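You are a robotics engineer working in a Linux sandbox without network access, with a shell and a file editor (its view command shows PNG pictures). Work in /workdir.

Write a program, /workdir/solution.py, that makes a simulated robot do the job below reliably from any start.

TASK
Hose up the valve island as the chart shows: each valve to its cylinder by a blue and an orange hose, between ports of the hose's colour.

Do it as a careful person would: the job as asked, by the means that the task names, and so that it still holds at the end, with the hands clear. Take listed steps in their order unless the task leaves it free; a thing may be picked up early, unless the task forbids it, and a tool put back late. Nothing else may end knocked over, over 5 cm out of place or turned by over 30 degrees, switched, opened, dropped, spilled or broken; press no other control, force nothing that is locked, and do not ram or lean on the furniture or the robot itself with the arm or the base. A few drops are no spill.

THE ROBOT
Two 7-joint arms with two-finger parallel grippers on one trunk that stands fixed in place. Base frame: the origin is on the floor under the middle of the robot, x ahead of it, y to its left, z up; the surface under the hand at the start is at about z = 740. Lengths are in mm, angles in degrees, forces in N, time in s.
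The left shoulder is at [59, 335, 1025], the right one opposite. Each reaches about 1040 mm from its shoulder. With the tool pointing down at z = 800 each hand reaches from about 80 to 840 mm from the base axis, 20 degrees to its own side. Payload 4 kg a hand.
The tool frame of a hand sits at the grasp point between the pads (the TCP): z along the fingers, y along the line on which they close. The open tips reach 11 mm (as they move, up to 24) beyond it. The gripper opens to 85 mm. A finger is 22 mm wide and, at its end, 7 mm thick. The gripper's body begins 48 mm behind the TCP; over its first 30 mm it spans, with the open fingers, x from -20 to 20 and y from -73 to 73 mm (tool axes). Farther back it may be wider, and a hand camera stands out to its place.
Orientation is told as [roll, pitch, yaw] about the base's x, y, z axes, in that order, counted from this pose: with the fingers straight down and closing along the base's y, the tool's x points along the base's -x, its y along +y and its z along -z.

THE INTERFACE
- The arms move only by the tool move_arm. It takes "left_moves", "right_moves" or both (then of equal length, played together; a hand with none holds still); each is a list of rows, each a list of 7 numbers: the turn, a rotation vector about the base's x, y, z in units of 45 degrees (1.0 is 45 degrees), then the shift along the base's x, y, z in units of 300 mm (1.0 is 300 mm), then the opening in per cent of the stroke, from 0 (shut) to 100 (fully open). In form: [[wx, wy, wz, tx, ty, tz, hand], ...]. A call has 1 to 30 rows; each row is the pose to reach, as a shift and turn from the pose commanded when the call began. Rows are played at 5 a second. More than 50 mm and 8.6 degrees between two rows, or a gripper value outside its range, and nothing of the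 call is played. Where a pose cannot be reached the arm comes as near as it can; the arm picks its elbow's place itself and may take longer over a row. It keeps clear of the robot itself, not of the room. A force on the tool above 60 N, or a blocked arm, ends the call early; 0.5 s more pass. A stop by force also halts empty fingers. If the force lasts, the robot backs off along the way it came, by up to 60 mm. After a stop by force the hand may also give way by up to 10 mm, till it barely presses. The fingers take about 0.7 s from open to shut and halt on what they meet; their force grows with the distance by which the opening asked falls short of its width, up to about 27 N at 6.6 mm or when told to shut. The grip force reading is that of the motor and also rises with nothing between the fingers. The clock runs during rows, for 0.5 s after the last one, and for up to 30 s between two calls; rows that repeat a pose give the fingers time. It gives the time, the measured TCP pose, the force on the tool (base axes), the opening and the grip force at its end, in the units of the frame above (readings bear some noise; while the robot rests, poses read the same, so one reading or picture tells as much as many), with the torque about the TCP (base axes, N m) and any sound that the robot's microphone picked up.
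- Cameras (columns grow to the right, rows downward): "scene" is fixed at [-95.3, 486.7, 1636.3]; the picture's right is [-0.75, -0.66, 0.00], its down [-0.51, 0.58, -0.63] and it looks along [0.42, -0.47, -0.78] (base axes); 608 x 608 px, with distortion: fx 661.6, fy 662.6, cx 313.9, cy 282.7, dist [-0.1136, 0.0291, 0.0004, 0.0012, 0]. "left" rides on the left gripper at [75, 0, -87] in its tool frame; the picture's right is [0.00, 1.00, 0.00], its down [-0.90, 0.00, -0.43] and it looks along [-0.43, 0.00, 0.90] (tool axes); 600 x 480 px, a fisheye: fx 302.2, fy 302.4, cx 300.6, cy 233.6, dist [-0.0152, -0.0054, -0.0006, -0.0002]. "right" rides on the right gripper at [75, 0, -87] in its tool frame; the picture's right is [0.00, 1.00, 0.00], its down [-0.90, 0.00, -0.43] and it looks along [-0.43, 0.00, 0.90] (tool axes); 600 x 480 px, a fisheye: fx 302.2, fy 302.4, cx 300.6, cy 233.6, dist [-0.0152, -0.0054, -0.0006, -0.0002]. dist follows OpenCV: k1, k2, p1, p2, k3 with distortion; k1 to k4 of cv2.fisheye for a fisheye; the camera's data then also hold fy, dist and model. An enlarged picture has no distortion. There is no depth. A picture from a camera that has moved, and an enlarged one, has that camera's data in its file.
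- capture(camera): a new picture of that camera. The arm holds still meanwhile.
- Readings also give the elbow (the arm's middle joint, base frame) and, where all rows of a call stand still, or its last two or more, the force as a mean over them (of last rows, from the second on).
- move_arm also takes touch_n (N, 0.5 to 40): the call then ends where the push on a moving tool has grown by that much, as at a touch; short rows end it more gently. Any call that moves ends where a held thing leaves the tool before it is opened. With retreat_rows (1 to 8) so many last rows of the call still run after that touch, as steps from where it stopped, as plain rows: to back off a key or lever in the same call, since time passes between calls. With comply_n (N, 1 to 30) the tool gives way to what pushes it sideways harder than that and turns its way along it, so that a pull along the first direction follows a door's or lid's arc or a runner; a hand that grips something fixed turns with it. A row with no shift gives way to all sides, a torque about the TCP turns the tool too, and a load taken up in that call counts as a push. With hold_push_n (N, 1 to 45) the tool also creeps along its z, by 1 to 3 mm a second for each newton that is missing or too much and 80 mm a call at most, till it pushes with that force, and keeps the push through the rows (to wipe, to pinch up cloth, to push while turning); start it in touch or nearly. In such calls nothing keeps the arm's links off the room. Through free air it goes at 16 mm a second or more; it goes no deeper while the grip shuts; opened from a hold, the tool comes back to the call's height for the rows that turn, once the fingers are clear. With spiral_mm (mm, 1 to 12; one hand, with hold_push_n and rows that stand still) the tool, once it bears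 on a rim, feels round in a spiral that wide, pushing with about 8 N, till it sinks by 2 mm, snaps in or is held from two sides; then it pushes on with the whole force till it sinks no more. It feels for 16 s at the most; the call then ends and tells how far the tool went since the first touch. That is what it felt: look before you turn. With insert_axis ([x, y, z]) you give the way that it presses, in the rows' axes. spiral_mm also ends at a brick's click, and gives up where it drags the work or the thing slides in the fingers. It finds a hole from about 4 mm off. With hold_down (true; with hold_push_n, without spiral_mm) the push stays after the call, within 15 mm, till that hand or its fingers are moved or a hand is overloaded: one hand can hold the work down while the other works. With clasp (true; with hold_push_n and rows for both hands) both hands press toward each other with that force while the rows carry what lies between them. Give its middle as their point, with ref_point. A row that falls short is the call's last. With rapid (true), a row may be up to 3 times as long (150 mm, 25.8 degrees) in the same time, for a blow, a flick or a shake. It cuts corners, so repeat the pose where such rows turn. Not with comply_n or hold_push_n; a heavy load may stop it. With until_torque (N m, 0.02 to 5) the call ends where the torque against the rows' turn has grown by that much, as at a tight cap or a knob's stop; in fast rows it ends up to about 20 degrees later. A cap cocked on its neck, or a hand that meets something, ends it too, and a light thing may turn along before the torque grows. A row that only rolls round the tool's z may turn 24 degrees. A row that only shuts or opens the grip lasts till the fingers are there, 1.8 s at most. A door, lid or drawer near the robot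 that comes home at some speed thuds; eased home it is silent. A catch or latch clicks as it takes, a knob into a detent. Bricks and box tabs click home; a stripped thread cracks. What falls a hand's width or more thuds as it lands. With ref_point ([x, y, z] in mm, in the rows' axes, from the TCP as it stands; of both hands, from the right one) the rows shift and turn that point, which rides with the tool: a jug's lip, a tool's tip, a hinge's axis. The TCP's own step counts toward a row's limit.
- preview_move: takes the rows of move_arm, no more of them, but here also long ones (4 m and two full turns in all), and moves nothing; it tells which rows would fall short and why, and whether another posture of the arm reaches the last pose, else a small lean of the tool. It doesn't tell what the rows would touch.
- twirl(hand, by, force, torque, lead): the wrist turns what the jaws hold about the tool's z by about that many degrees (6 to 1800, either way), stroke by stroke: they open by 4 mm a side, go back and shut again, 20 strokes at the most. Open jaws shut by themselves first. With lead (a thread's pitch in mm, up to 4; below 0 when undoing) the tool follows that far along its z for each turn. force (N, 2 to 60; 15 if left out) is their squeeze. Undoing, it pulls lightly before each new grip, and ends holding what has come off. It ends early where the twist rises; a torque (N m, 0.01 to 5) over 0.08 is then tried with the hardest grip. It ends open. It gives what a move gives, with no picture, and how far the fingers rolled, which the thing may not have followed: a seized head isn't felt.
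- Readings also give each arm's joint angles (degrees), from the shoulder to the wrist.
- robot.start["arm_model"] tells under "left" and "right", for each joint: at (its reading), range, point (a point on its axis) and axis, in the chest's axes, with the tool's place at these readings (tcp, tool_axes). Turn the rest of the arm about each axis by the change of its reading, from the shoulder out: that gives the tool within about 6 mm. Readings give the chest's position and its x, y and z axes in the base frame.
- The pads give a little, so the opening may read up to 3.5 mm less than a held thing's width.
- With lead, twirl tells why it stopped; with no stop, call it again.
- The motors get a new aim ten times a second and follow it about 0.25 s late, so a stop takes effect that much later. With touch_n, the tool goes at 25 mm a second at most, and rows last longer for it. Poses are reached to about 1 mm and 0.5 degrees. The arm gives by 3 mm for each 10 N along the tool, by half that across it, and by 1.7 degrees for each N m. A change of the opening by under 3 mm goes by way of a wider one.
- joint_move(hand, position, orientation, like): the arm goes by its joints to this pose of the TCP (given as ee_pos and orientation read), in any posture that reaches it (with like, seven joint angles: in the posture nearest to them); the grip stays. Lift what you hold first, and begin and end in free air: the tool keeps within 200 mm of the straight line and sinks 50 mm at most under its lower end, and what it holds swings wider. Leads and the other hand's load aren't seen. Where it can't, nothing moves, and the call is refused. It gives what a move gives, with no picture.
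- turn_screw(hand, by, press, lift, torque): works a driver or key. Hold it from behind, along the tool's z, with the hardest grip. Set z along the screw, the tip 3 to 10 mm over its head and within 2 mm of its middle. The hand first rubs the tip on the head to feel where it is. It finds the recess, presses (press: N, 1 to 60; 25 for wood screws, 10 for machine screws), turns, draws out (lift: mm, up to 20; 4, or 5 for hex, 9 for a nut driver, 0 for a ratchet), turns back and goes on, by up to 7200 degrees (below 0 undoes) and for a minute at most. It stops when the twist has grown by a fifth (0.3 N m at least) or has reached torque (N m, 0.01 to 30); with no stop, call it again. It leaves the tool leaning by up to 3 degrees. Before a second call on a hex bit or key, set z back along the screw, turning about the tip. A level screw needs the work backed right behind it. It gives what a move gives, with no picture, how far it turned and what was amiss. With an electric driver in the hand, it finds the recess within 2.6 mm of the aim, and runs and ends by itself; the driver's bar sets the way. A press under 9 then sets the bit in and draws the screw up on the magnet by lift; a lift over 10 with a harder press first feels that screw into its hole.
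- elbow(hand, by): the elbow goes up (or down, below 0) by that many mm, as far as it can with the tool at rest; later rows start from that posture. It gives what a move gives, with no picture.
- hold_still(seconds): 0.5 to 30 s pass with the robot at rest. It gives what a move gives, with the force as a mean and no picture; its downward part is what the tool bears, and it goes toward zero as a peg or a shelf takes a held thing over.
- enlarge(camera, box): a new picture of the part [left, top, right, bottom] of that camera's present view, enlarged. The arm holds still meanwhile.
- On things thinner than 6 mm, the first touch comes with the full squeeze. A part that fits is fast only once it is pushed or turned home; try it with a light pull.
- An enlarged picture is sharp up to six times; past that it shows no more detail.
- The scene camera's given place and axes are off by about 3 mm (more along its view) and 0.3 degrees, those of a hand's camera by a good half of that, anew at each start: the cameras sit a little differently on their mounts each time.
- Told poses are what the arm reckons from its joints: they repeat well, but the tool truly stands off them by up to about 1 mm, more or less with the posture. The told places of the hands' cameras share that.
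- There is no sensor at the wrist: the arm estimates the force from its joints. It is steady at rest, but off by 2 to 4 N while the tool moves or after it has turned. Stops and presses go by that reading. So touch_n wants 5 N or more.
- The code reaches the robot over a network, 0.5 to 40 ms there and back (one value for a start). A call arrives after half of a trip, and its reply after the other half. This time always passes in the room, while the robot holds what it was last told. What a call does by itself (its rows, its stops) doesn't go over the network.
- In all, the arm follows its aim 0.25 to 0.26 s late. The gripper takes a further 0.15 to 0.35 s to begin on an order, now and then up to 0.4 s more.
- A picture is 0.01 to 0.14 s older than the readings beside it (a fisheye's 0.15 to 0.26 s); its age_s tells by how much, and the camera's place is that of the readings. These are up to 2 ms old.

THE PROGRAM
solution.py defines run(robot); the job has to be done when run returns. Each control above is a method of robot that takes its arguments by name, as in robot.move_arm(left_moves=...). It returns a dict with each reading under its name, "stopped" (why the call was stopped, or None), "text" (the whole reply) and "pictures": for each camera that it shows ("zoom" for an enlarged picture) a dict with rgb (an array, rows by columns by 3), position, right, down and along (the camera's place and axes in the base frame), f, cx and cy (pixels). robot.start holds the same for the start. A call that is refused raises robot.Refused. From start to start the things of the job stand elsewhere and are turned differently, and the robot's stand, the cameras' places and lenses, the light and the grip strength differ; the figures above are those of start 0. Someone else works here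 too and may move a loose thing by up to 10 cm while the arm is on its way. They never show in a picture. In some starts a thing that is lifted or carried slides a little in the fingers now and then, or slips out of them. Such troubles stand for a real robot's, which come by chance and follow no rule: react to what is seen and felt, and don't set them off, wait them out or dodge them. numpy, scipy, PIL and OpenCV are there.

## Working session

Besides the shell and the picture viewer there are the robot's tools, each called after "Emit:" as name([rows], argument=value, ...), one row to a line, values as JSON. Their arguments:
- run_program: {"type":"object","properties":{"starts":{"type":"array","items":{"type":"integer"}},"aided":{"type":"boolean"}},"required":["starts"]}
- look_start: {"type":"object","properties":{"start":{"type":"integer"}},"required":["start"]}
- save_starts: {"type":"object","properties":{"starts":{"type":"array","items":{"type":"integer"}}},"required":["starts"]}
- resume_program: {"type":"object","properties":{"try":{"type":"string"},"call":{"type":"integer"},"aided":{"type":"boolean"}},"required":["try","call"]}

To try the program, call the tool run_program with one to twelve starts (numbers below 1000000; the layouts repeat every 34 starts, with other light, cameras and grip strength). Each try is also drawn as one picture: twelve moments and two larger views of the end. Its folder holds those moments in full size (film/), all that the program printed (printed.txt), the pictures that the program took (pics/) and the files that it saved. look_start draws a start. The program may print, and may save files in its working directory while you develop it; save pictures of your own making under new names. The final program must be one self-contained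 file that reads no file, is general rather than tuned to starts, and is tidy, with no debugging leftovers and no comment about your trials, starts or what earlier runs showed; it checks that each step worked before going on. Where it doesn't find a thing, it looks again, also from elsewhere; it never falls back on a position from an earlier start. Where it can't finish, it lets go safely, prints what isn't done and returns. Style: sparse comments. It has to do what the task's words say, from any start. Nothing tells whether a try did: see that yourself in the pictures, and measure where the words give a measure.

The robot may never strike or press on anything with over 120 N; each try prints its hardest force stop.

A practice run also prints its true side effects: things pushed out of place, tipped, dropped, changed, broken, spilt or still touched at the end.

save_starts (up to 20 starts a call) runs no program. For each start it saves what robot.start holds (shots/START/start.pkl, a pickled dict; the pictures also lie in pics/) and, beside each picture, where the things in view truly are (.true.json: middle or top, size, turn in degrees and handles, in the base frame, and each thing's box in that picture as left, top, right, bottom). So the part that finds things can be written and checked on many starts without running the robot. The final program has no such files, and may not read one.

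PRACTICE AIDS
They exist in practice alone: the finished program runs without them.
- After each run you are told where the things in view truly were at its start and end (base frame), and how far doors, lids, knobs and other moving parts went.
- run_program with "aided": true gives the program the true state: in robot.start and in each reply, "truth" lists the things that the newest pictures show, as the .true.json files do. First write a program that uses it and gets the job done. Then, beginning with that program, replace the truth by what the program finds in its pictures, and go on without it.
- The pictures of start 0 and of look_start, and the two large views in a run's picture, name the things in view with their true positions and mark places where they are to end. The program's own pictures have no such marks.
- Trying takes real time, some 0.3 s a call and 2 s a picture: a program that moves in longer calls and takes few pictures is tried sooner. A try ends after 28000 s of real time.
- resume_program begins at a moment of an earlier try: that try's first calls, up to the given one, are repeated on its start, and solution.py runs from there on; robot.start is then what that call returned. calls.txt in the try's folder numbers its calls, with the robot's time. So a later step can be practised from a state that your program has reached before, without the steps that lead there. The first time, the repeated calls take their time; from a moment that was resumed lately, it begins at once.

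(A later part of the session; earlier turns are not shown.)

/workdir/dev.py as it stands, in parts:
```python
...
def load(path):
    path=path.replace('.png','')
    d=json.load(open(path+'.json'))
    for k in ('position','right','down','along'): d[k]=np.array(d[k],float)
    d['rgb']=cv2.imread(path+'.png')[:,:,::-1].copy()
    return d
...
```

```bash
cd /workdir; cat src/e_plugs.py src/f_chart.py src/g_hold.py
```

```text
class Plug:
    """A plug by the middle of its body and its axis, which points to the tip."""

    def __init__(self, colour, centre, axis, resting=True, outlines=(), misfit=0.0):
        self.colour, self.centre, self.axis = colour, centre, axis
        self.resting, self.outlines, self.misfit, self.range = resting, list(outlines), misfit, 0.0

    @property
    def tail(self):
        return self.centre - (BODY / 2 + COLLAR) * self.axis


def disc(radius):
    n = int(radius)
    return (np.hypot(*np.mgrid[-n:n + 1, -n:n + 1]) <= radius).astype(np.uint8)


def direction(azimuth, elevation):
    return heading(azimuth) * np.cos(np.radians(elevation)) + UP * np.sin(np.radians(elevation))


def body_corners(x, across=CORNERS):
    """The corners of a plug's body, from its middle, azimuth, elevation and roll; the rear ones come first."""
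    axis, side = direction(x[3], x[4]), heading(x[3] + 90)
    angles = np.radians(np.arange(30, 360, 60) + x[5])[:, None]
    spokes = np.cos(angles) * side + np.sin(angles) * direction(x[3], x[4] + 90)
    return np.vstack([x[:3] + end * (BODY / 2 - BEVEL + cut) * axis + (across / 2 - 1.15 * cut) * spokes
                      for end in (-1, 1) for cut in (0.0, BEVEL)])


def held_marks(x):
    """The body's corners, its width being x[6], and then the ends of the collar's two edges as seen from the back."""
    axes = np.array([direction(x[3], x[4]), heading(x[3] + 90), direction(x[3], x[4] + 90)])
    base, end = -BODY / 2, -BODY / 2 - COLLAR
    marks = np.array([(base, 1.5, 4.0), (base, -1.5, 4.0), (end, -1.2, 2.0), (end, 1.2, 2.0)])
    return np.vstack([body_corners(x, x[6]), x[:3] + marks @ axes])


class Outline:
    """The body of a plug near centre as one view shows it, in mm across the line of sight."""

    WAYS = np.array([heading(a)[:2] for a in range(0, 360, 15)])
    SIZE, HALF = 0.25, 112

    def __init__(self, view, colour, centre):
        self.view, self.colour, self.centre = view, colour, centre
        self.sight, self.range = unit(centre - view.origin), norm(centre - view.origin)
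        right = unit(np.cross(view.axes[1], self.sight))
        self.plane = np.array([right, np.cross(self.sight, right)])
        self.blur = np.clip(self.range / 330, 0.45, 1.4)
        steps = np.arange(-self.HALF, self.HALF + 1) * self.SIZE
        points = centre + np.stack(np.meshgrid(steps, steps), -1) @ self.plane
        other = "blue" if colour == "orange" else "orange"
        mask, across = ((view.sample(view.tint(c), points) > 0.5).astype(np.uint8) for c in (colour, other))
        across = cv2.dilate(across, disc(1.2 / self.SIZE))
        mask |= cv2.morphologyEx(mask, cv2.MORPH_CLOSE, disc(4.5 / self.SIZE)) & across
        core = cv2.morphologyEx(mask, cv2.MORPH_OPEN, disc(4.5 / self.SIZE))
        labels = cv2.connectedComponents(core)[1]
        near = labels[self.HALF - 24:self.HALF + 25, self.HALF - 24:self.HALF + 25]
        self.found = bool(near.any() and view.shows(centre, 15))
        if self.found:
            body = (labels == np.bincount(near[near > 0]).argmax()).astype(np.uint8)
            body = cv2.dilate(body, disc(1.3 / self.SIZE)) & mask
            spots = (np.argwhere(body)[:, ::-1] - self.HALF) * self.SIZE
            self.extent = (spots @ self.WAYS.T).max(0) + 0.3
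            self.middle = centre + spots.mean(0) @ self.plane
            self.full = max(np.median(view.sample(view.chroma(colour), points[body > 0][::7])), 0.1)

    def project(self, corners):
        rays = corners - self.view.origin
        return (rays * (self.range / (rays @ self.sight))[:, None]) @ self.plane.T

    def rough_error(self, corners):
        return (self.project(corners) @ self.WAYS.T).max(0) - self.extent

    def edges(self, corners, reach):
        """Looks across the model's outline for the body's edge; gives the samples' errors as a function."""
        spots = self.project(corners)
        hull = cv2.convexHull(spots[:24].astype(np.float32), returnPoints=False).ravel()
        sides = list(zip(hull, np.roll(hull, -1)))
        if len(spots) > 24:
            sides = [side for side in sides if max(side) >= 12] + 3 * [(25, 24), (27, 26)]
        mixes, normals, pick = [], [], np.eye(len(spots))
        for i, j in sides:
            n = int(norm(spots[j] - spots[i]) / (0.9 * self.blur))
            mixes += [pick[i] + (pick[j] - pick[i]) * k / n for k in range(1, n)]
            normals += [unit(spots[j] - spots[i])[::-1] * [1, -1]] * (n - 1)
        mixes, normals = np.array(mixes), np.array(normals)
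        offsets = np.arange(-reach - 1.2 * self.blur, reach + 1.2 * self.blur, self.blur / 6)
        at = self.centre + ((mixes @ spots)[:, None] + normals[:, None] * offsets[:, None]) @ self.plane
        fall = -np.gradient(self.view.sample(self.view.chroma(self.colour), at), axis=1) / self.full
        liking = (np.abs(offsets) <= reach) * (1 - 0.3 * np.abs(offsets) / reach)
        peak = offsets[(ndimage.gaussian_filter1d(fall, 1.5) * liking).argmax(1)]
        fall = np.maximum(fall, 0) ** 2 * (np.abs(offsets - peak[:, None]) < self.blur)
        edge = ((mixes @ spots) * normals).sum(1) + fall @ offsets / (fall.sum(1) + 1e-9)
        trust = np.clip(np.sqrt(fall).sum(1) / 0.35 - 0.4, 0, 1)
        return lambda moved: ((mixes @ self.project(moved)) * normals).sum(1) - edge, trust


def refine(outlines, shape, x):
    """Fits the numbers x, from which shape makes a body's corners, to the edges; also gives the share of edge missed."""
    x, blur = np.append(x, 0.0), np.mean([o.blur for o in outlines])
    # The last number lets two views disagree across the plane of their lines of sight.
    slack = np.array([[0.5], [-0.5]]) * unit(np.cross(outlines[0].sight, outlines[-1].sight))
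    for reach in (3.0, 3.0, 2.0, 1.5 * blur, blur, blur, blur):
        functions, trust = zip(*(o.edges(shape(x[:-1]) + x[-1] * s, reach) for o, s in zip(outlines, slack)))
        errors = [np.concatenate([f(shape(y[:-1]) + y[-1] * s) for f, s in zip(functions, slack)])
                  for y in x + 0.01 * np.eye(len(x) + 1, len(x), -1)]
        slope = (np.array(errors[1:]) - errors[0]).T / 0.01
        weight = np.concatenate(trust) / (1 + (errors[0] / (0.25 * reach)) ** 2) ** 2
        x -= np.linalg.solve(slope.T @ (slope * weight[:, None]) + 0.002 * np.eye(len(x)), slope.T @ (weight * errors[0]))
    return x[:-1], 1 - np.mean(np.concatenate(trust) / (1 + (errors[0] / (0.5 * blur)) ** 2))


def fit_plug(colour, outlines, centre, table):
    """The plug that has these outlines; one that nearly rests on the table is taken to do so."""
    tries = [np.array([*centre, a, e, 0.0]) for e in (0, 15, 35, 55, 75) for a in range(0, 360, 15 + e // 3)]
    tries.sort(key=lambda x: sum(np.abs(o.rough_error(body_corners(x))).sum() for o in outlines))
    lying = next(x for x in tries if x[4] == 0)
    fits = [refine(outlines, body_corners, x) for x in [lying] + [x for x in tries if x[4]][:2]]
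    x, misfit = min(fits, key=lambda fit: fit[1] + abs(fit[0][4]) / 500)
    resting = x[2] - table - FLATS / 2 < 4 + 2 * outlines[0].blur and abs(x[4]) < 22
    if resting:
        tilt = x[4] * (abs(x[4]) > 7 * max(outlines[0].blur / 0.7, 1))
        z = table + FLATS / 2 + 0.1 * abs(tilt)
        y = refine(outlines, lambda y: body_corners(np.array([*y[:2], z, y[2], tilt, 0])), x[[0, 1, 3]])[0]
        x = np.array([*y[:2], z, y[2], tilt])
    plug = Plug(colour, x[:3], direction(x[3], x[4]), resting, outlines, misfit)
    plug.axis = plug.axis * tip_side(plug)
    return plug


def tip_side(plug):
    """1 if the plug's axis points to its steel stem, -1 if to its hose."""
    if abs(plug.axis[2]) > 0.8:
        return -np.sign(plug.axis[2])
    along = BODY / 2 + np.linspace(COLLAR + 1.0, STEM - 1.0, 6)
    ends = plug.centre + np.array([1, -1])[:, None, None] * along[:, None] * plug.axis
    front, back = np.mean([o.view.sample(o.view.tint(plug.colour), ends).mean(1) for o in plug.outlines], 0)
    return 1 if back > front else -1


def blob_rays(view, colour, grid, z):
    """Lines of sight to coloured patches that are thicker than a hose."""
    mask = (view.sample(view.tint(colour), grid.points(z)) > 0.5).astype(np.uint8)
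    depth = cv2.GaussianBlur(cv2.distanceTransform(mask, cv2.DIST_L2, 5), (0, 0), 1.5) * grid.size
    outlines = [Outline(view, colour, grid.point(*at, z)) for at in peaks(depth, 4.3, int(20 / grid.size))]
    middles = []
    for outline in outlines:
        if outline.found and all(norm(outline.middle - m) > 7 for m in middles):
            middles.append(outline.middle)
    return [unit(m - view.origin) for m in middles]


def crossing(views, a, b):
    """Where the lines of sight a and b of two views meet, and by how much they miss each other."""
    s, t = np.linalg.lstsq(np.column_stack([a, -b]), views[1].origin - views[0].origin, rcond=None)[0]
    p, q = views[0].origin + s * a, views[1].origin + t * b
    return (p + q) / 2, norm(p - q)


def find_plugs(views, grid, table):
    """The plugs that two views show, in whatever pose."""
    plugs = []
    for colour in COLOURS:
        rays = [blob_rays(view, colour, grid, table + FLATS / 2) for view in views]
        matches = []
        for (i, a), (j, b) in itertools.product(*map(enumerate, rays)):
            centre, gap = crossing(views, a, b)
            if gap < 5 and -8 < centre[2] - table < 190:
                matches.append((abs(centre[2] - table - FLATS / 2), i, j, centre))
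        used = set()
        for _, i, j, centre in sorted(matches, key=lambda m: m[0]):
            if (0, i) in used or (1, j) in used:
                continue
            outlines = [Outline(view, colour, centre) for view in views]
            if all(o.found for o in outlines):
                plug = fit_plug(colour, outlines, centre, table)
                if plug.misfit < 0.6:
                    plugs.append(plug)
                    used |= {(0, i), (1, j)}
    return plugs


def shared_tint(views, colour, points):
    """The tint at these points in the views that show them, the weakest counting most; -1 if none does."""
    tints = np.array([np.where(v.shows(points), v.sample(v.tint(colour), points), np.nan) for v in views])
    seen = np.isfinite(tints)
    tints = np.minimum(np.where(seen, tints, 0) / 0.65, 1)
    mean = tints.sum(0) / np.maximum(seen.sum(0), 1)
    return np.where(seen.any(0), 0.5 * mean + 0.5 * np.where(seen, tints, 1).min(0), -1.0)


def trace_hose(views, plug, table):
    """Follows a plug's hose through space; gives its points and their tints."""
    step, width = 5.0, 600
    bends = np.array([[0.0, 0.0]] + [r * heading(a + 100 * r)[:2] for r in (0.06, 0.17, 0.33) for a in range(0, 360, 45)])
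    at = plug.tail + np.array(list(itertools.product((-1.0, 0.0, 1.0), (-1.0, 0.0, 1.0), (-2.0, 0.0, 2.0))))
    way, cost, history = np.tile(-plug.axis, (len(at), 1)), np.zeros(len(at)), []
    for _ in range(int(HOSE / step)):
        side = unit(np.cross(way, UP + [0.01, 0.0, 0.0]))
        ways = unit(way[:, None] + bends @ np.stack([side, np.cross(side, way)], 1))
        places = at[:, None] + step * ways
        tint = shared_tint(views, plug.colour, places)
        costs = cost[:, None] + np.where(tint < 0, 0.45, 1 - tint) + np.minimum(8 * norm(bends) ** 2, 1.4 * norm(bends))
        costs += np.maximum(table + 1 - places[..., 2], 0) / 5 + (places[..., 2] - table) / 3000
        order = np.argsort(costs.ravel())[:8 * width]
        cells = np.round(np.hstack([places.reshape(-1, 3)[order] / [2, 2, 4], ways.reshape(-1, 3)[order] / 0.15]))
        keep = order[np.sort(np.unique(cells @ np.pi ** np.arange(0, 12, 2), return_index=True)[1])[:width]]
        at, way, cost = places.reshape(-1, 3)[keep], ways.reshape(-1, 3)[keep], costs.ravel()[keep]
        history.append((at, keep // len(bends), tint.ravel()[keep]))
    line, tints, i = [], [], 0
    for at, parents, tint in history[::-1]:
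        line.insert(0, at[i])
        tints.insert(0, tint[i])
        i = parents[i]
    return np.array(line), np.array(tints)


def without(points, plug, hose=None):
    """Those of the points that lie off the plug and, if it is given, off its hose and that hose's other plug."""
    off, axis = level(points - plug.centre), unit(level(plug.axis))
    keep = (np.abs(off @ axis) > BODY / 2 + 3) | (np.abs(off @ np.cross(UP, axis)) > CORNERS / 2 + 2)
    if hose is not None and len(points):
        keep &= cKDTree(hose[:, :2]).query(points[:, :2])[0] > 5
        keep &= norm(level(points - far_end(hose))) > 22
    return points[keep]


def far_end(hose):
    return hose[-1] + (COLLAR + BODY / 2) * unit(hose[-1] - hose[-4])


class Sight:
    """What pairs of views show: the loose plugs, and the hoses on the table as a cloud of points."""

    def __init__(self, bench):
        self.bench, self.views, self.plugs, self.clutter = bench, [], [], np.zeros((0, 3))

    def add(self, views, spot, radius, heights=(2.5,)):
        bench = self.bench
        self.views += views
        grid = Grid(spot, bench.ahead, (-radius, radius), (-radius, radius), 1.0)
        ports = bench.pairs.reshape(-1, 3)
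        filled = np.array([key in bench.filled for key in itertools.product(range(len(bench.pairs)), PAIR)])
        for plug in find_plugs(views, grid, bench.table):
            off = plug.centre - ports
            in_port = (norm(off[:, :2]) < 12) & (off[:, 2] < 8 + 20 * (filled | (abs(plug.axis[2]) > 0.7)))
            twin = next((p for p in self.plugs if norm(p.centre - plug.centre) < 11), None)
            plug.range = norm(level(plug.centre - spot))
            if not in_port.any() and not bench.chart.covers(plug.centre) and (twin is None or plug.range < twin.range):
                self.plugs = [p for p in self.plugs if p is not twin] + [plug]

        def in_view(points):
            return views[0].shows(points) & views[1].shows(points) & (np.abs((points - spot) @ bench.axes[:2].T) < radius).all(-1)

        clouds = []
        for points in (grid.points(bench.table + height) for height in heights):
            tint = np.maximum(shared_tint(views, "blue", points), shared_tint(views, "orange", points))
            clouds.append(points[in_view(points) & (tint > 0.8)])
        self.clutter = np.vstack([self.clutter] + clouds)
        bench.clutter = np.vstack([bench.clutter[~in_view(bench.clutter)], clouds[0]])
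        return self

    def obstacles(self, plug):
        """Balls (x, y, z, radius) for all but this plug."""
        points = without(self.clutter, plug)
        balls = [[*(p.centre + t * p.axis), r] for p in self.plugs if norm(p.centre - plug.centre) > 11
                 for t, r in ((-16, 4), (-6, 8), (6, 8), (16, 3.5), (22, 3.5))]
        return np.vstack([np.column_stack([points, np.ones(len(points))]), np.reshape(balls, (-1, 4))])

    def hindrance(self, plug):
        """The cost of taking up this plug as it lies."""
        room = finger_room(SLANTED[0].pose(plug.centre, unit(plug.axis + 1e-3)), self.obstacles(plug), 24)
        return 2 * max(4 - room, 0) + 8 * (not plug.resting)


class Sheet:
    """An upright or leaning plane, through these points."""

    def __init__(self, points, ahead):
        self.middle = points.mean(0)
        normal = np.linalg.svd(points - self.middle)[2][2]
        self.normal = normal * np.sign(normal @ ahead)
        self.right = unit(np.cross(self.normal, UP))
        self.down = np.cross(self.normal, self.right)

    def raster(self, middle, width, height, size):
        x, y = (np.arange(-length / 2, length / 2, size) for length in (width, height))
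        return middle + x[:, None] * self.right + y[:, None, None] * self.down

    def covers(self, point):
        return abs((point - self.middle) @ self.normal) < 15 and norm(point - self.middle) < 130


def line_ends(view, colour, bench):
    """Lines of sight to the left and right ends of the coloured lines behind the plate, from the top down."""
    corners = np.array([bench.world(150 + h / 2, u, bench.table + h) for h in (0, 300) for u in (-100, 100)])
    sheet = Sheet(corners, bench.ahead)
    points = sheet.raster(sheet.middle, 1000, 440, 1.0)
    lines = ndimage.label((view.sample(view.tint(colour), points) > 0.45) & view.shows(points))[0]
    ends = []
    for k, box in enumerate(ndimage.find_objects(lines), 1):
        spots = points[box][lines[box] == k]
        along = spots @ sheet.right
        if np.ptp(along) > 60 and len(spots) < 25 * np.ptp(along):
            ends.append([spots[np.abs(along - end) < 10].mean(0) for end in (along.min(), along.max())])
    return unit(np.reshape(sorted(ends, key=lambda pair: -pair[0][2]), (-1, 2, 3)) - view.origin)


def chart_lines(views, colour, bench):
    """The ends of the lines of one colour that both views show above the table."""
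    lines = []
    for a, b in itertools.product(*(line_ends(view, colour, bench) for view in views)):
        (left, left_gap), (right, right_gap) = (crossing(views, *rays) for rays in zip(a, b))
        if max(left_gap, right_gap) < 4 and min(left[2], right[2]) > bench.table + 25:
            lines.append((left, right))
    return np.reshape(lines, (-1, 2, 3))


def boxed_text(view, sheet, end, way):
    """The print in the box that lies beyond the end of a line; None if there is none."""
    grey = view.sample(view.rgb, sheet.raster(end + 80 * way * sheet.right, 200, 110, 0.5)).mean(-1)
    grey = grey / ndimage.gaussian_filter(ndimage.grey_closing(ndimage.gaussian_filter(grey, 2), 25) + 1, 5)
    for least in np.arange(0.7, 0.96, 0.03):
        fields = ndimage.label(grey > least)[0]
        near = fields[100:120, 120:280].ravel()
        box = ndimage.binary_fill_holes(fields == np.bincount(near, near > 0).argmax())
        ink = ndimage.binary_erosion(box, iterations=4) & (grey < 0.65)
        if box.sum() == box[1:-1, 1:-1].sum() and ink.sum() > 200:
            return cropped(ink)
    return None


def cropped(ink):
    return ink[ndimage.find_objects(ink.astype(int))[0]]


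def last_word(text):
    columns = np.flatnonzero(text.any(0))
    return cropped(text[:, columns[np.diff(columns).argmax() + 1]:])


def port_labels(views, bench):
    """For each pair of ports, the label in front of it as each of the views shows it."""
    labels = []
    for i, (port, _) in enumerate(bench.pairs):
        half = 17 if i in bench.valves else 34
        points = Grid(port, bench.ahead, (-38, -10), (-half, half), 0.4).points(bench.top)
        labels.append([view.sample(view.rgb, points).mean(-1, dtype=np.float32) for view in views if view.shows(points).all()])
    return labels


def likeness(text, labels):
    """How well the text, at any size, matches the print in one of these pictures of a label."""
    best = 0.0
    for label, height in itertools.product(labels, np.arange(14, 42, 0.5)):
        width = height * text.shape[1] / text.shape[0]
        word = cv2.resize(text.astype(np.float32), (int(width) + 1, round(height)), interpolation=cv2.INTER_AREA)
        word = cv2.GaussianBlur(1 - np.pad(word, 3), (0, 0), 1.0)
        if np.less(word.shape, label.shape).all():
            best = max(best, cv2.matchTemplate(label, word, cv2.TM_CCOEFF_NORMED).max())
    return best


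def linked_ports(view, sheet, lines, labels, valves):
    """For each line, the two pairs of ports whose labels match the boxes at its ends; None if in doubt."""
    scores = np.zeros((len(lines), 2, len(labels)))
    for i, side in np.ndindex(len(lines), 2):
        text = boxed_text(view, sheet, lines[i, side], 2 * side - 1)
        if text is not None:
            scores[i, side] = [likeness(last_word(text) if k in valves else text, seen) for k, seen in enumerate(labels)]
    links, ranked = scores.argmax(-1), np.sort(scores)
    complete = len(np.unique(links)) == len(labels) and (np.isin(links, valves).sum(1) == 1).all()
    return links.tolist() if complete and (ranked[..., -1] > np.maximum(ranked[..., -2] + 0.08, 0.7)).all() else None


class Hold:
    """How the fingers hold a plug: its middle, its axis and its back, in the tool frame."""

    def __init__(self, centre, axis, back):
        self.centre, self.axis, self.back = (np.array(v, float) for v in (centre, axis, back))
        self.axes = np.array([self.axis, np.cross(self.back, self.axis), self.back])

    def pose(self, centre, axis, back=UP):
        back = unit(back - (back @ axis) * axis)
        r = np.column_stack([axis, np.cross(back, axis), back]) @ self.axes
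        return centre - r @ self.centre, r

    def path(self, legs):
        return [self.pose(*at) for leg in legs for at in leg]

    def insertion(self, port, back):
        """The poses before the port, high and low over it, in it and out of the plug's way."""
        seat = port + BODY / 2 * UP
        return [self.pose(seat + d, -UP, back) for d in
                ((STEM + 18) * UP + 65 * back, (STEM + 14) * UP, (STEM + 3) * UP, 0 * UP, 42 * back + 20 * UP)]


def slanted_hold(degrees):
    """The fingers lean over the hose, with one corner just off the table and the other just short of the plug's face."""
    axis, back = turn([0, 1, 0], -degrees) @ [1, 0, 0], turn([0, 1, 0], -degrees) @ -UP
    return Hold(axis * (CORNER @ axis - BODY / 2 + 1.5) + back * (CORNER * [-1, 1, 1] @ back + FLATS / 2 - 0.9), axis, back)


# Slanted fingers leave the plug's tip and hose free; upright ones only serve to move a plug on the table.
CORNER = np.array([11.0, 0.0, 24.0])
SLANTED = [slanted_hold(30), slanted_hold(43)]
UPRIGHT = [Hold([0, 0, 18], [sign, 0, 0], [0, 0, -1]) for sign in (1, -1)]
LEANS = (-50, -25, 0, 25, 50)
ROOM = 34.0


def raised(pose, height):
    return pose[0] + height * UP, pose[1]


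def finger_room(pose, obstacles, opening):
    """The least gap between the obstacles and the fingers as they come down and shut."""
    near = obstacles[norm(obstacles[:, :3] - pose[0]) < 90]
    if not len(near):
        return 20.0
    p = (near[:, :3] - pose[0]) @ pose[1]
    p[:, 1] = np.abs(p[:, 1])
    tip = finger_reach(CORNERS)
    low = np.array([[-11, CORNERS / 2 + 0.5, tip - 22], [-11, CORNERS / 2 + 0.5, -40]])
    high = np.array([[11, opening / 2 + 7, tip], [11, opening / 2 + 14, tip - 22]])
    return min((box_distance(p, low, high) - near[:, 3]).min(), 20.0)


def clearance(places, clutter):
    return cKDTree(clutter[:, :2]).query(places[..., :2])[0]


def crowding(places, clutter, wanted=55.0):
    """How poor these places are for a plug that is to be picked up there."""
    return np.maximum(wanted - clearance(places, clutter), 0) / 6


def best_apart(costs, places, count, apart):
    chosen = []
    for i in np.argsort(costs):
        if len(chosen) < count and all(norm(places[i] - places[j]) > apart for j in chosen):
            chosen.append(i)
    return chosen


def hoist(bench, plug, tail):
    """Legs of (middle, axis) for a plug to peel its hose off the table, till the other end hangs free."""
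    ahead, left, _ = bench.local(tail + 60 * unit(plug.centre - tail))
    top, start = bench.world(np.clip(ahead, -200, -130), left, 0), level(plug.centre)
    axis = unit(level(plug.axis) + 1e-3 * bench.left)
    path = [(start + t * (top - start) + (bench.table + h * HANGING) * UP, axis)
            for t, h in ((0.16, 0.47), (0.52, 0.76), (1, 0.87), (1, 1))]
    return [path[:-1], path[-1:]]


def lay_down(bench, start, rest, inward):
    """Ways, turning either way round, for a plug to lower its hanging hose so that the other end comes to lie at rest."""
    over, touching, *laying = [(rest + s * inward + (bench.table + h) * UP, inward)
                               for s, h in ((20, HANGING), (25, 328), (100, 305), (170, 280))]
    swing = wrap(bearing(inward) - bearing(start[1]))
    swings = [swing] + [swing - 360 * np.sign(swing)] * int(abs(swing) > 125)
    return [[[((start[0] + over[0]) / 2, turn(UP, a / 2) @ start[1]), over], [touching], laying] for a in swings]


def stand_up(bench, start, port, back):
    """The (middle, axis, back) of a plug as it turns upright on its way to the front of a port."""
    first, last = (Hold(np.zeros(3), *axes).axes.T for axes in ((start[1], unit(UP - start[1][2] * start[1])), (-UP, back)))
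    half = Rotation.from_rotvec(between(first, last) / 2, degrees=True).as_matrix() @ first
    end = level(port) + 85 * back + (bench.table + 150) * UP
    return [((start[0] + end) / 2, half[:, 0], half[:, 2]), (end, -UP, back)]
```

```bash
cd /workdir; grep -n -B14 -A8 "START OVER" runs/022_start142/dbg.txt | cut -c1-220; echo; grep -B6 -A8 "CARRY STOP" runs/022_start153/dbg.txt | cut -c1-220; grep -il "left the tool\|thud" runs/022_*/calls.txt runs/022_*/log.json
```

```text
66-[350 764s] grasp 15.7
67-[351 764s] in hand [0. 0. 0.] 15.7
68-[355 776s] in hand [0. 0. 0.] 15.7
69-[366 791s] seat True [0.4]
70-[366 791s]    obs done
71-[374 802s] survey [('o', -116, -481, 746), ('o', -50, -389, 746), ('o', -199, -127, 746), ('o', -76, -26, 746)]
72-[374 802s] LEAD right (1, 'orange') [-198.5 -126.6  746.5] rest [-197.7 -139.9    0. ] back 155.06 3.65 0
73-[379 833s] close [ 0.3 -0.5  0. ] True
74-[385 842s] grasp 15.7
75-[386 842s] in hand [0. 0. 0.] 15.7
76-[395 872s] in hand [0. 0. 0.] 15.7
77-[406 889s] seat True [0.6]
78-[406 889s]    obs done
79-[414 899s] free end [ -58.2 -193.6  746.5] [-0.1 -1.  -0. ] off 149.44
80:[414 899s] START OVER
81-[418 923s] take out
82-[423 932s]    HEARD pop
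83-[427 950s] let go 15.7
84-[439 966s] empty set() still missing [[(1, 'orange'), (4, 'orange')], [(3, 'orange'), (0, 'orange')]]
85-[447 975s] survey [('o', -139, -480, 746), ('o', -50, -390, 746), ('o', -76, -26, 746), ('o', -197, -124, 746)]
86-[447 975s] LEAD right (1, 'orange') [-138.7 -479.6  746.5] rest [-197.7 -139.9    0. ] back -179.94 4.63 0
87-[452 996s] close [-1.6  0.8  0. ] True
88-[458 1004s] grasp 15.7

[34 73s] hoses [[(2, 'blue'), (5, 'blue')], [(1, 'blue'), (4, 'blue')], [(3, 'blue'), (0, 'blue')], [(2, 'orange'), (5, 'orange')], [(1, 'orange'), (4, 'orange')], [(3, 'orange'), (0, 'orange')]]
[52 103s] survey [('b', -251, 469, 746), ('b', -160, 452, 746), ('b', -123, 483, 746), ('b', -208, 108, 746), ('b', -95, 98, 746), ('b', -150, 122, 746), ('o', -176, 31, 746), ('o', -76, -319, 746), ('o', -199, -71, 746)
[52 103s] LEAD right (2, 'blue') [-159.6  452.   745.5] rest [-157.6 -178.     0. ] back 155.11 7.81 0
[57 131s] close [2.3 0.1 0. ] True
[63 140s] grasp 9.3
[64 140s] in hand [ 2.5  1.  -0.8] 9.3
[65 141s] CARRY STOP 0.0 [-156.6  439.4  794.8]
[65 141s] let go 0.0
[67 145s]    obs FAILED
[85 170s] survey [('b', -251, 469, 746), ('b', -123, 482, 746), ('b', -166, 454, 746), ('b', -208, 108, 746), ('b', -95, 98, 746), ('b', -150, 122, 746), ('o', -176, 31, 746), ('o', -199, -70, 746), ('o', -76, -318, 746)
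[85 170s] LEAD right (2, 'blue') [-123.4  482.5  745.5] rest [-157.6 -178.     0. ] back 155.11 8.28 0
[90 188s] close [3.3 0.1 0. ] True
[96 196s] grasp 15.7
[97 196s] in hand [ 0.1 -0.3 -0.2] 15.7
[106 227s] in hand [ 0.1 -0.3 -0.2] 15.7
runs/022_start150/log.json
runs/022_start153/log.json
```

```bash
cd /workdir; python3 - <<'E'
import json
for s in (150,153):
    L=json.load(open(f'runs/022_start{s}/log.json'))
    for i,(n,kw,r) in enumerate(L):
        t=json.dumps(r) if not isinstance(r,str) else r
        if 'left the tool' in t or 'thud' in t:
            print(s,i,n,kw, r.get('stopped'), r.get('heard'), r.get('time_s'), r.get('left_width'), r.get('right_width'))
            
    if s==153:
        for i in range(57,68):
            n,kw,r=L[i]; print(i,n,kw,r.get('stopped'),r.get('right_width'),r.get('right_ee_pos'),r.get('right_wrist_force'))
E
sed -n 60,100p runs/022_start150/dbg.txt | cut -c1-200; head -30 runs/022_start150/calls.txt | cut -c1-200
```

```text
150 401 move_arm {'left_moves': 3} stopped in row 3 (left hand): the held thing left the tool; the commanded pose is now the measured one None 850.1 9.2 27.5
153 65 move_arm {'right_moves': 24} stopped in row 3 (right hand): the held thing left the tool; the commanded pose is now the measured one None 141.1 85.3 0.0
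57 enlarge {'camera': 'right', 'box': [177, 185, 347, 355]} None None None None
58 preview_move {'right_moves': 19} None None None None
59 move_arm {'right_moves': 3} None 32.5 [388.6, 389.2, 855.6] [6.5, 2.8, 2.5]
60 move_arm {'right_moves': 4} None 32.5 [361.9, 389.7, 781.9] [7.5, 2.2, 2.1]
61 move_arm {'right_moves': 7, 'touch_n': 8} None 32.8 [361.8, 390.3, 767.4] [-2.1, -0.9, 3.3]
62 move_arm {'right_moves': 3} None 15.9 [360.9, 390.5, 768.1] [-3.1, -2.0, 4.9]
63 move_arm {'right_moves': 4} None 9.3 [363.7, 389.2, 795.5] [-0.2, 0.2, -0.1]
64 enlarge {'camera': 'right', 'box': [210, 160, 394, 344]} None None None None
65 move_arm {'right_moves': 24} stopped in row 3 (right hand): the held thing left the tool; the commanded pose is now the measured one 0.0 [363.3, 389.1, 794.8] [-0.3, -0.2, -0.3]
66 move_arm {'right_moves': 3} None 26.7 [363.3, 389.1, 794.9] [-0.5, -0.2, 0.0]
67 move_arm {'right_moves': 8} None 26.7 [363.2, 369.1, 999.1] [-0.5, 0.4, -0.2]
[335 727s] grasp 15.5
[336 727s] in hand [ 0.6 -0.4 -0.2] 15.5
[344 755s] in hand [ 0.6 -0.4  1.8] 13.7
[355 772s] seat True [-1.3]
[355 772s]    obs done
[359 776s] free end [-117.4 -213.   747.1] [-0.7 -0.7 -0. ] off 23.32
[359 776s] TRAIL left (5, 'orange') [-117.4 -213.   747.1] rest [-117.4 -213.   747.1] back 155.15 2.23 0
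[365 793s] close [-1.8  1.1  0. ] True
[371 800s] grasp 15.5
[372 800s] in hand [0. 0. 0.] 15.5
[376 812s] in hand [0. 0. 0.] 14.7
[379 824s] felt None
[388 834s] thumb
[404 855s] seat True [-0.6]
[404 855s]    obs done
[413 870s] survey [('o', -239, -460, 747), ('o', -211, -385, 747), ('o', -206, -21, 747), ('o', -171, -102, 747)]
[413 870s] LEAD right (1, 'orange') [-206.3  -20.7  747.1] rest [-156.3 -177.2    0. ] back 155.15 9.18 0
[418 905s] close [ 1.5 -0.4  0. ] True
[424 914s] grasp 15.5
[425 914s] in hand [0. 0. 0.] 15.5
[433 941s] in hand [ 0.2 -0.5 -0.4] 15.5
[444 957s] seat True [-1.]
[444 957s]    obs done
[448 961s] free end [-176.3 -171.7  747.1] [-0.6 -0.8 -0. ] off 20.68
[448 961s] TRAIL left (4, 'orange') [-176.3 -171.7  747.1] rest [-176.3 -171.7  747.1] back -179.85 3.64 0
[454 976s] close [-1.8  1.   0. ] True
[454 976s] NO GRASP cramped
[454 976s]    obs FAILED
[459 984s] free end [-177.4 -172.5  748.4] [-0.6 -0.8  0.2] off 1.3
[459 984s] SHIFT right [-177.4 -172.5  748.4] [-215.2 -118.4    0. ] 4.8
[464 995s] close [1.4 1.  3.4] False
[470 1004s] grasp 14.5
[473 1012s] let go 14.5
[481 1022s] free end [-215.4 -124.1  747.1] [-0.9 -0.4  0. ] off 5.69
[481 1022s] TRAIL left (4, 'orange') [-215.4 -124.1  747.1] rest [-215.4 -124.1  747.1] back -179.85 1.13 0
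[487 1036s] close [-0.6  2.2  0. ] True
[493 1044s] grasp 15.5
[494 1044s] in hand [0. 0. 0.] 15.5
[498 1056s] in hand [ 0.4 -0.6  0.4] 15.5
[501 1069s] felt None
[509 1078s] thumb
1 8.8 s joint_move
2 13.7 s move_arm
3 13.7 s capture
4 17.1 s move_arm
5 17.1 s capture
6 22.1 s move_arm
7 22.1 s capture
8 26.7 s move_arm
9 27.8 s move_arm
10 27.8 s capture
11 32.6 s joint_move
12 35.8 s move_arm
13 35.8 s capture
14 39.9 s move_arm
15 39.9 s capture
16 44.9 s move_arm
17 44.9 s capture
18 54.5 s joint_move
19 54.5 s capture
20 58.1 s move_arm
21 58.1 s enlarge
22 60.7 s move_arm
23 60.7 s enlarge
24 74.1 s joint_move
25 76.5 s move_arm
26 76.5 s enlarge
27 78.1 s move_arm
28 78.1 s enlarge
29 81.4 s move_arm
30 81.4 s capture
```

```bash
cd /workdir; cp solution.py solution_dev.py; cat src/[a-y]_*.py > solution.py; python3 -m py_compile solution.py && wc -l solution.py; grep -nE "dbg|observe|open\(|truth|print\(|import |pickle|json|start [0-9]|trial|TODO" solution.py; python3 -m pyflakes solution.py 2>&1 | head; awk '{ if (length($0) > 130) print FILENAME": "FNR": "length($0) }' solution.py; grep -n "#" solution.py
```

```text
1819 solution.py
8:import itertools
9:from types import SimpleNamespace
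11:import cv2
12:import numpy as np
13:from scipy import ndimage
14:from scipy.optimize import least_squares
15:from scipy.spatial import cKDTree
16:from scipy.spatial.transform import Rotation
1806:            print("No hose has been laid.")
1809:            print(f"The {colour} hose between ports {first + 1} and {second + 1} from the left has not been laid.")
1817:        print("Not done:", reason)
python3.13: No module named pyflakes
26:# Sizes of the parts, in mm.
846:    # The last number lets two views disagree across the plane of their lines of sight.
1149:# Slanted fingers leave the plug's tip and hose free; upright ones only serve to move a plug on the table.
1383:            # Turned this way round, the plug twists the hose by as much as the second plug will untwist it.
1415:                # The hose draws a plug that is let go a little back, and its twist turns it.
1544:        # The camera looks along the plug's back, so that it tells little about a shift in that direction.
1562:        # A hand tends to find the ports as far to one side as it has found them so far.
1567:            # A plug that rolls from its corners onto its flats also moves toward the palm.
1777:            # Lifting the first plug out again draws the other one free, wherever it lies.
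```

```bash
cd /workdir; python3 - <<'E'
import ast,re,collections
src=open('solution.py').read(); t=ast.parse(src)
defs=[n.name for n in ast.walk(t) if isinstance(n,(ast.FunctionDef,ast.ClassDef))]
for n in t.body:
    if isinstance(n,ast.Assign):
        defs+=[x.id for tg in n.targets for x in ast.walk(tg) if isinstance(x,ast.Name)]
attrs={x.attr for x in ast.walk(t) if isinstance(x,ast.Attribute) and isinstance(x.ctx,ast.Store)}
loads=collections.Counter([x.id for x in ast.walk(t) if isinstance(x,ast.Name) and isinstance(x.ctx,ast.Load)]+[x.attr for x in ast.walk(t) if isinstance(x,ast.Attribute) and isinstance(x.ctx,ast.Load)])
print([d for d in set(defs)|attrs if not loads[d]])
E
cp solution.py solution_final_v1.py
```

```text
['__init__', 'ray', 'run']
```

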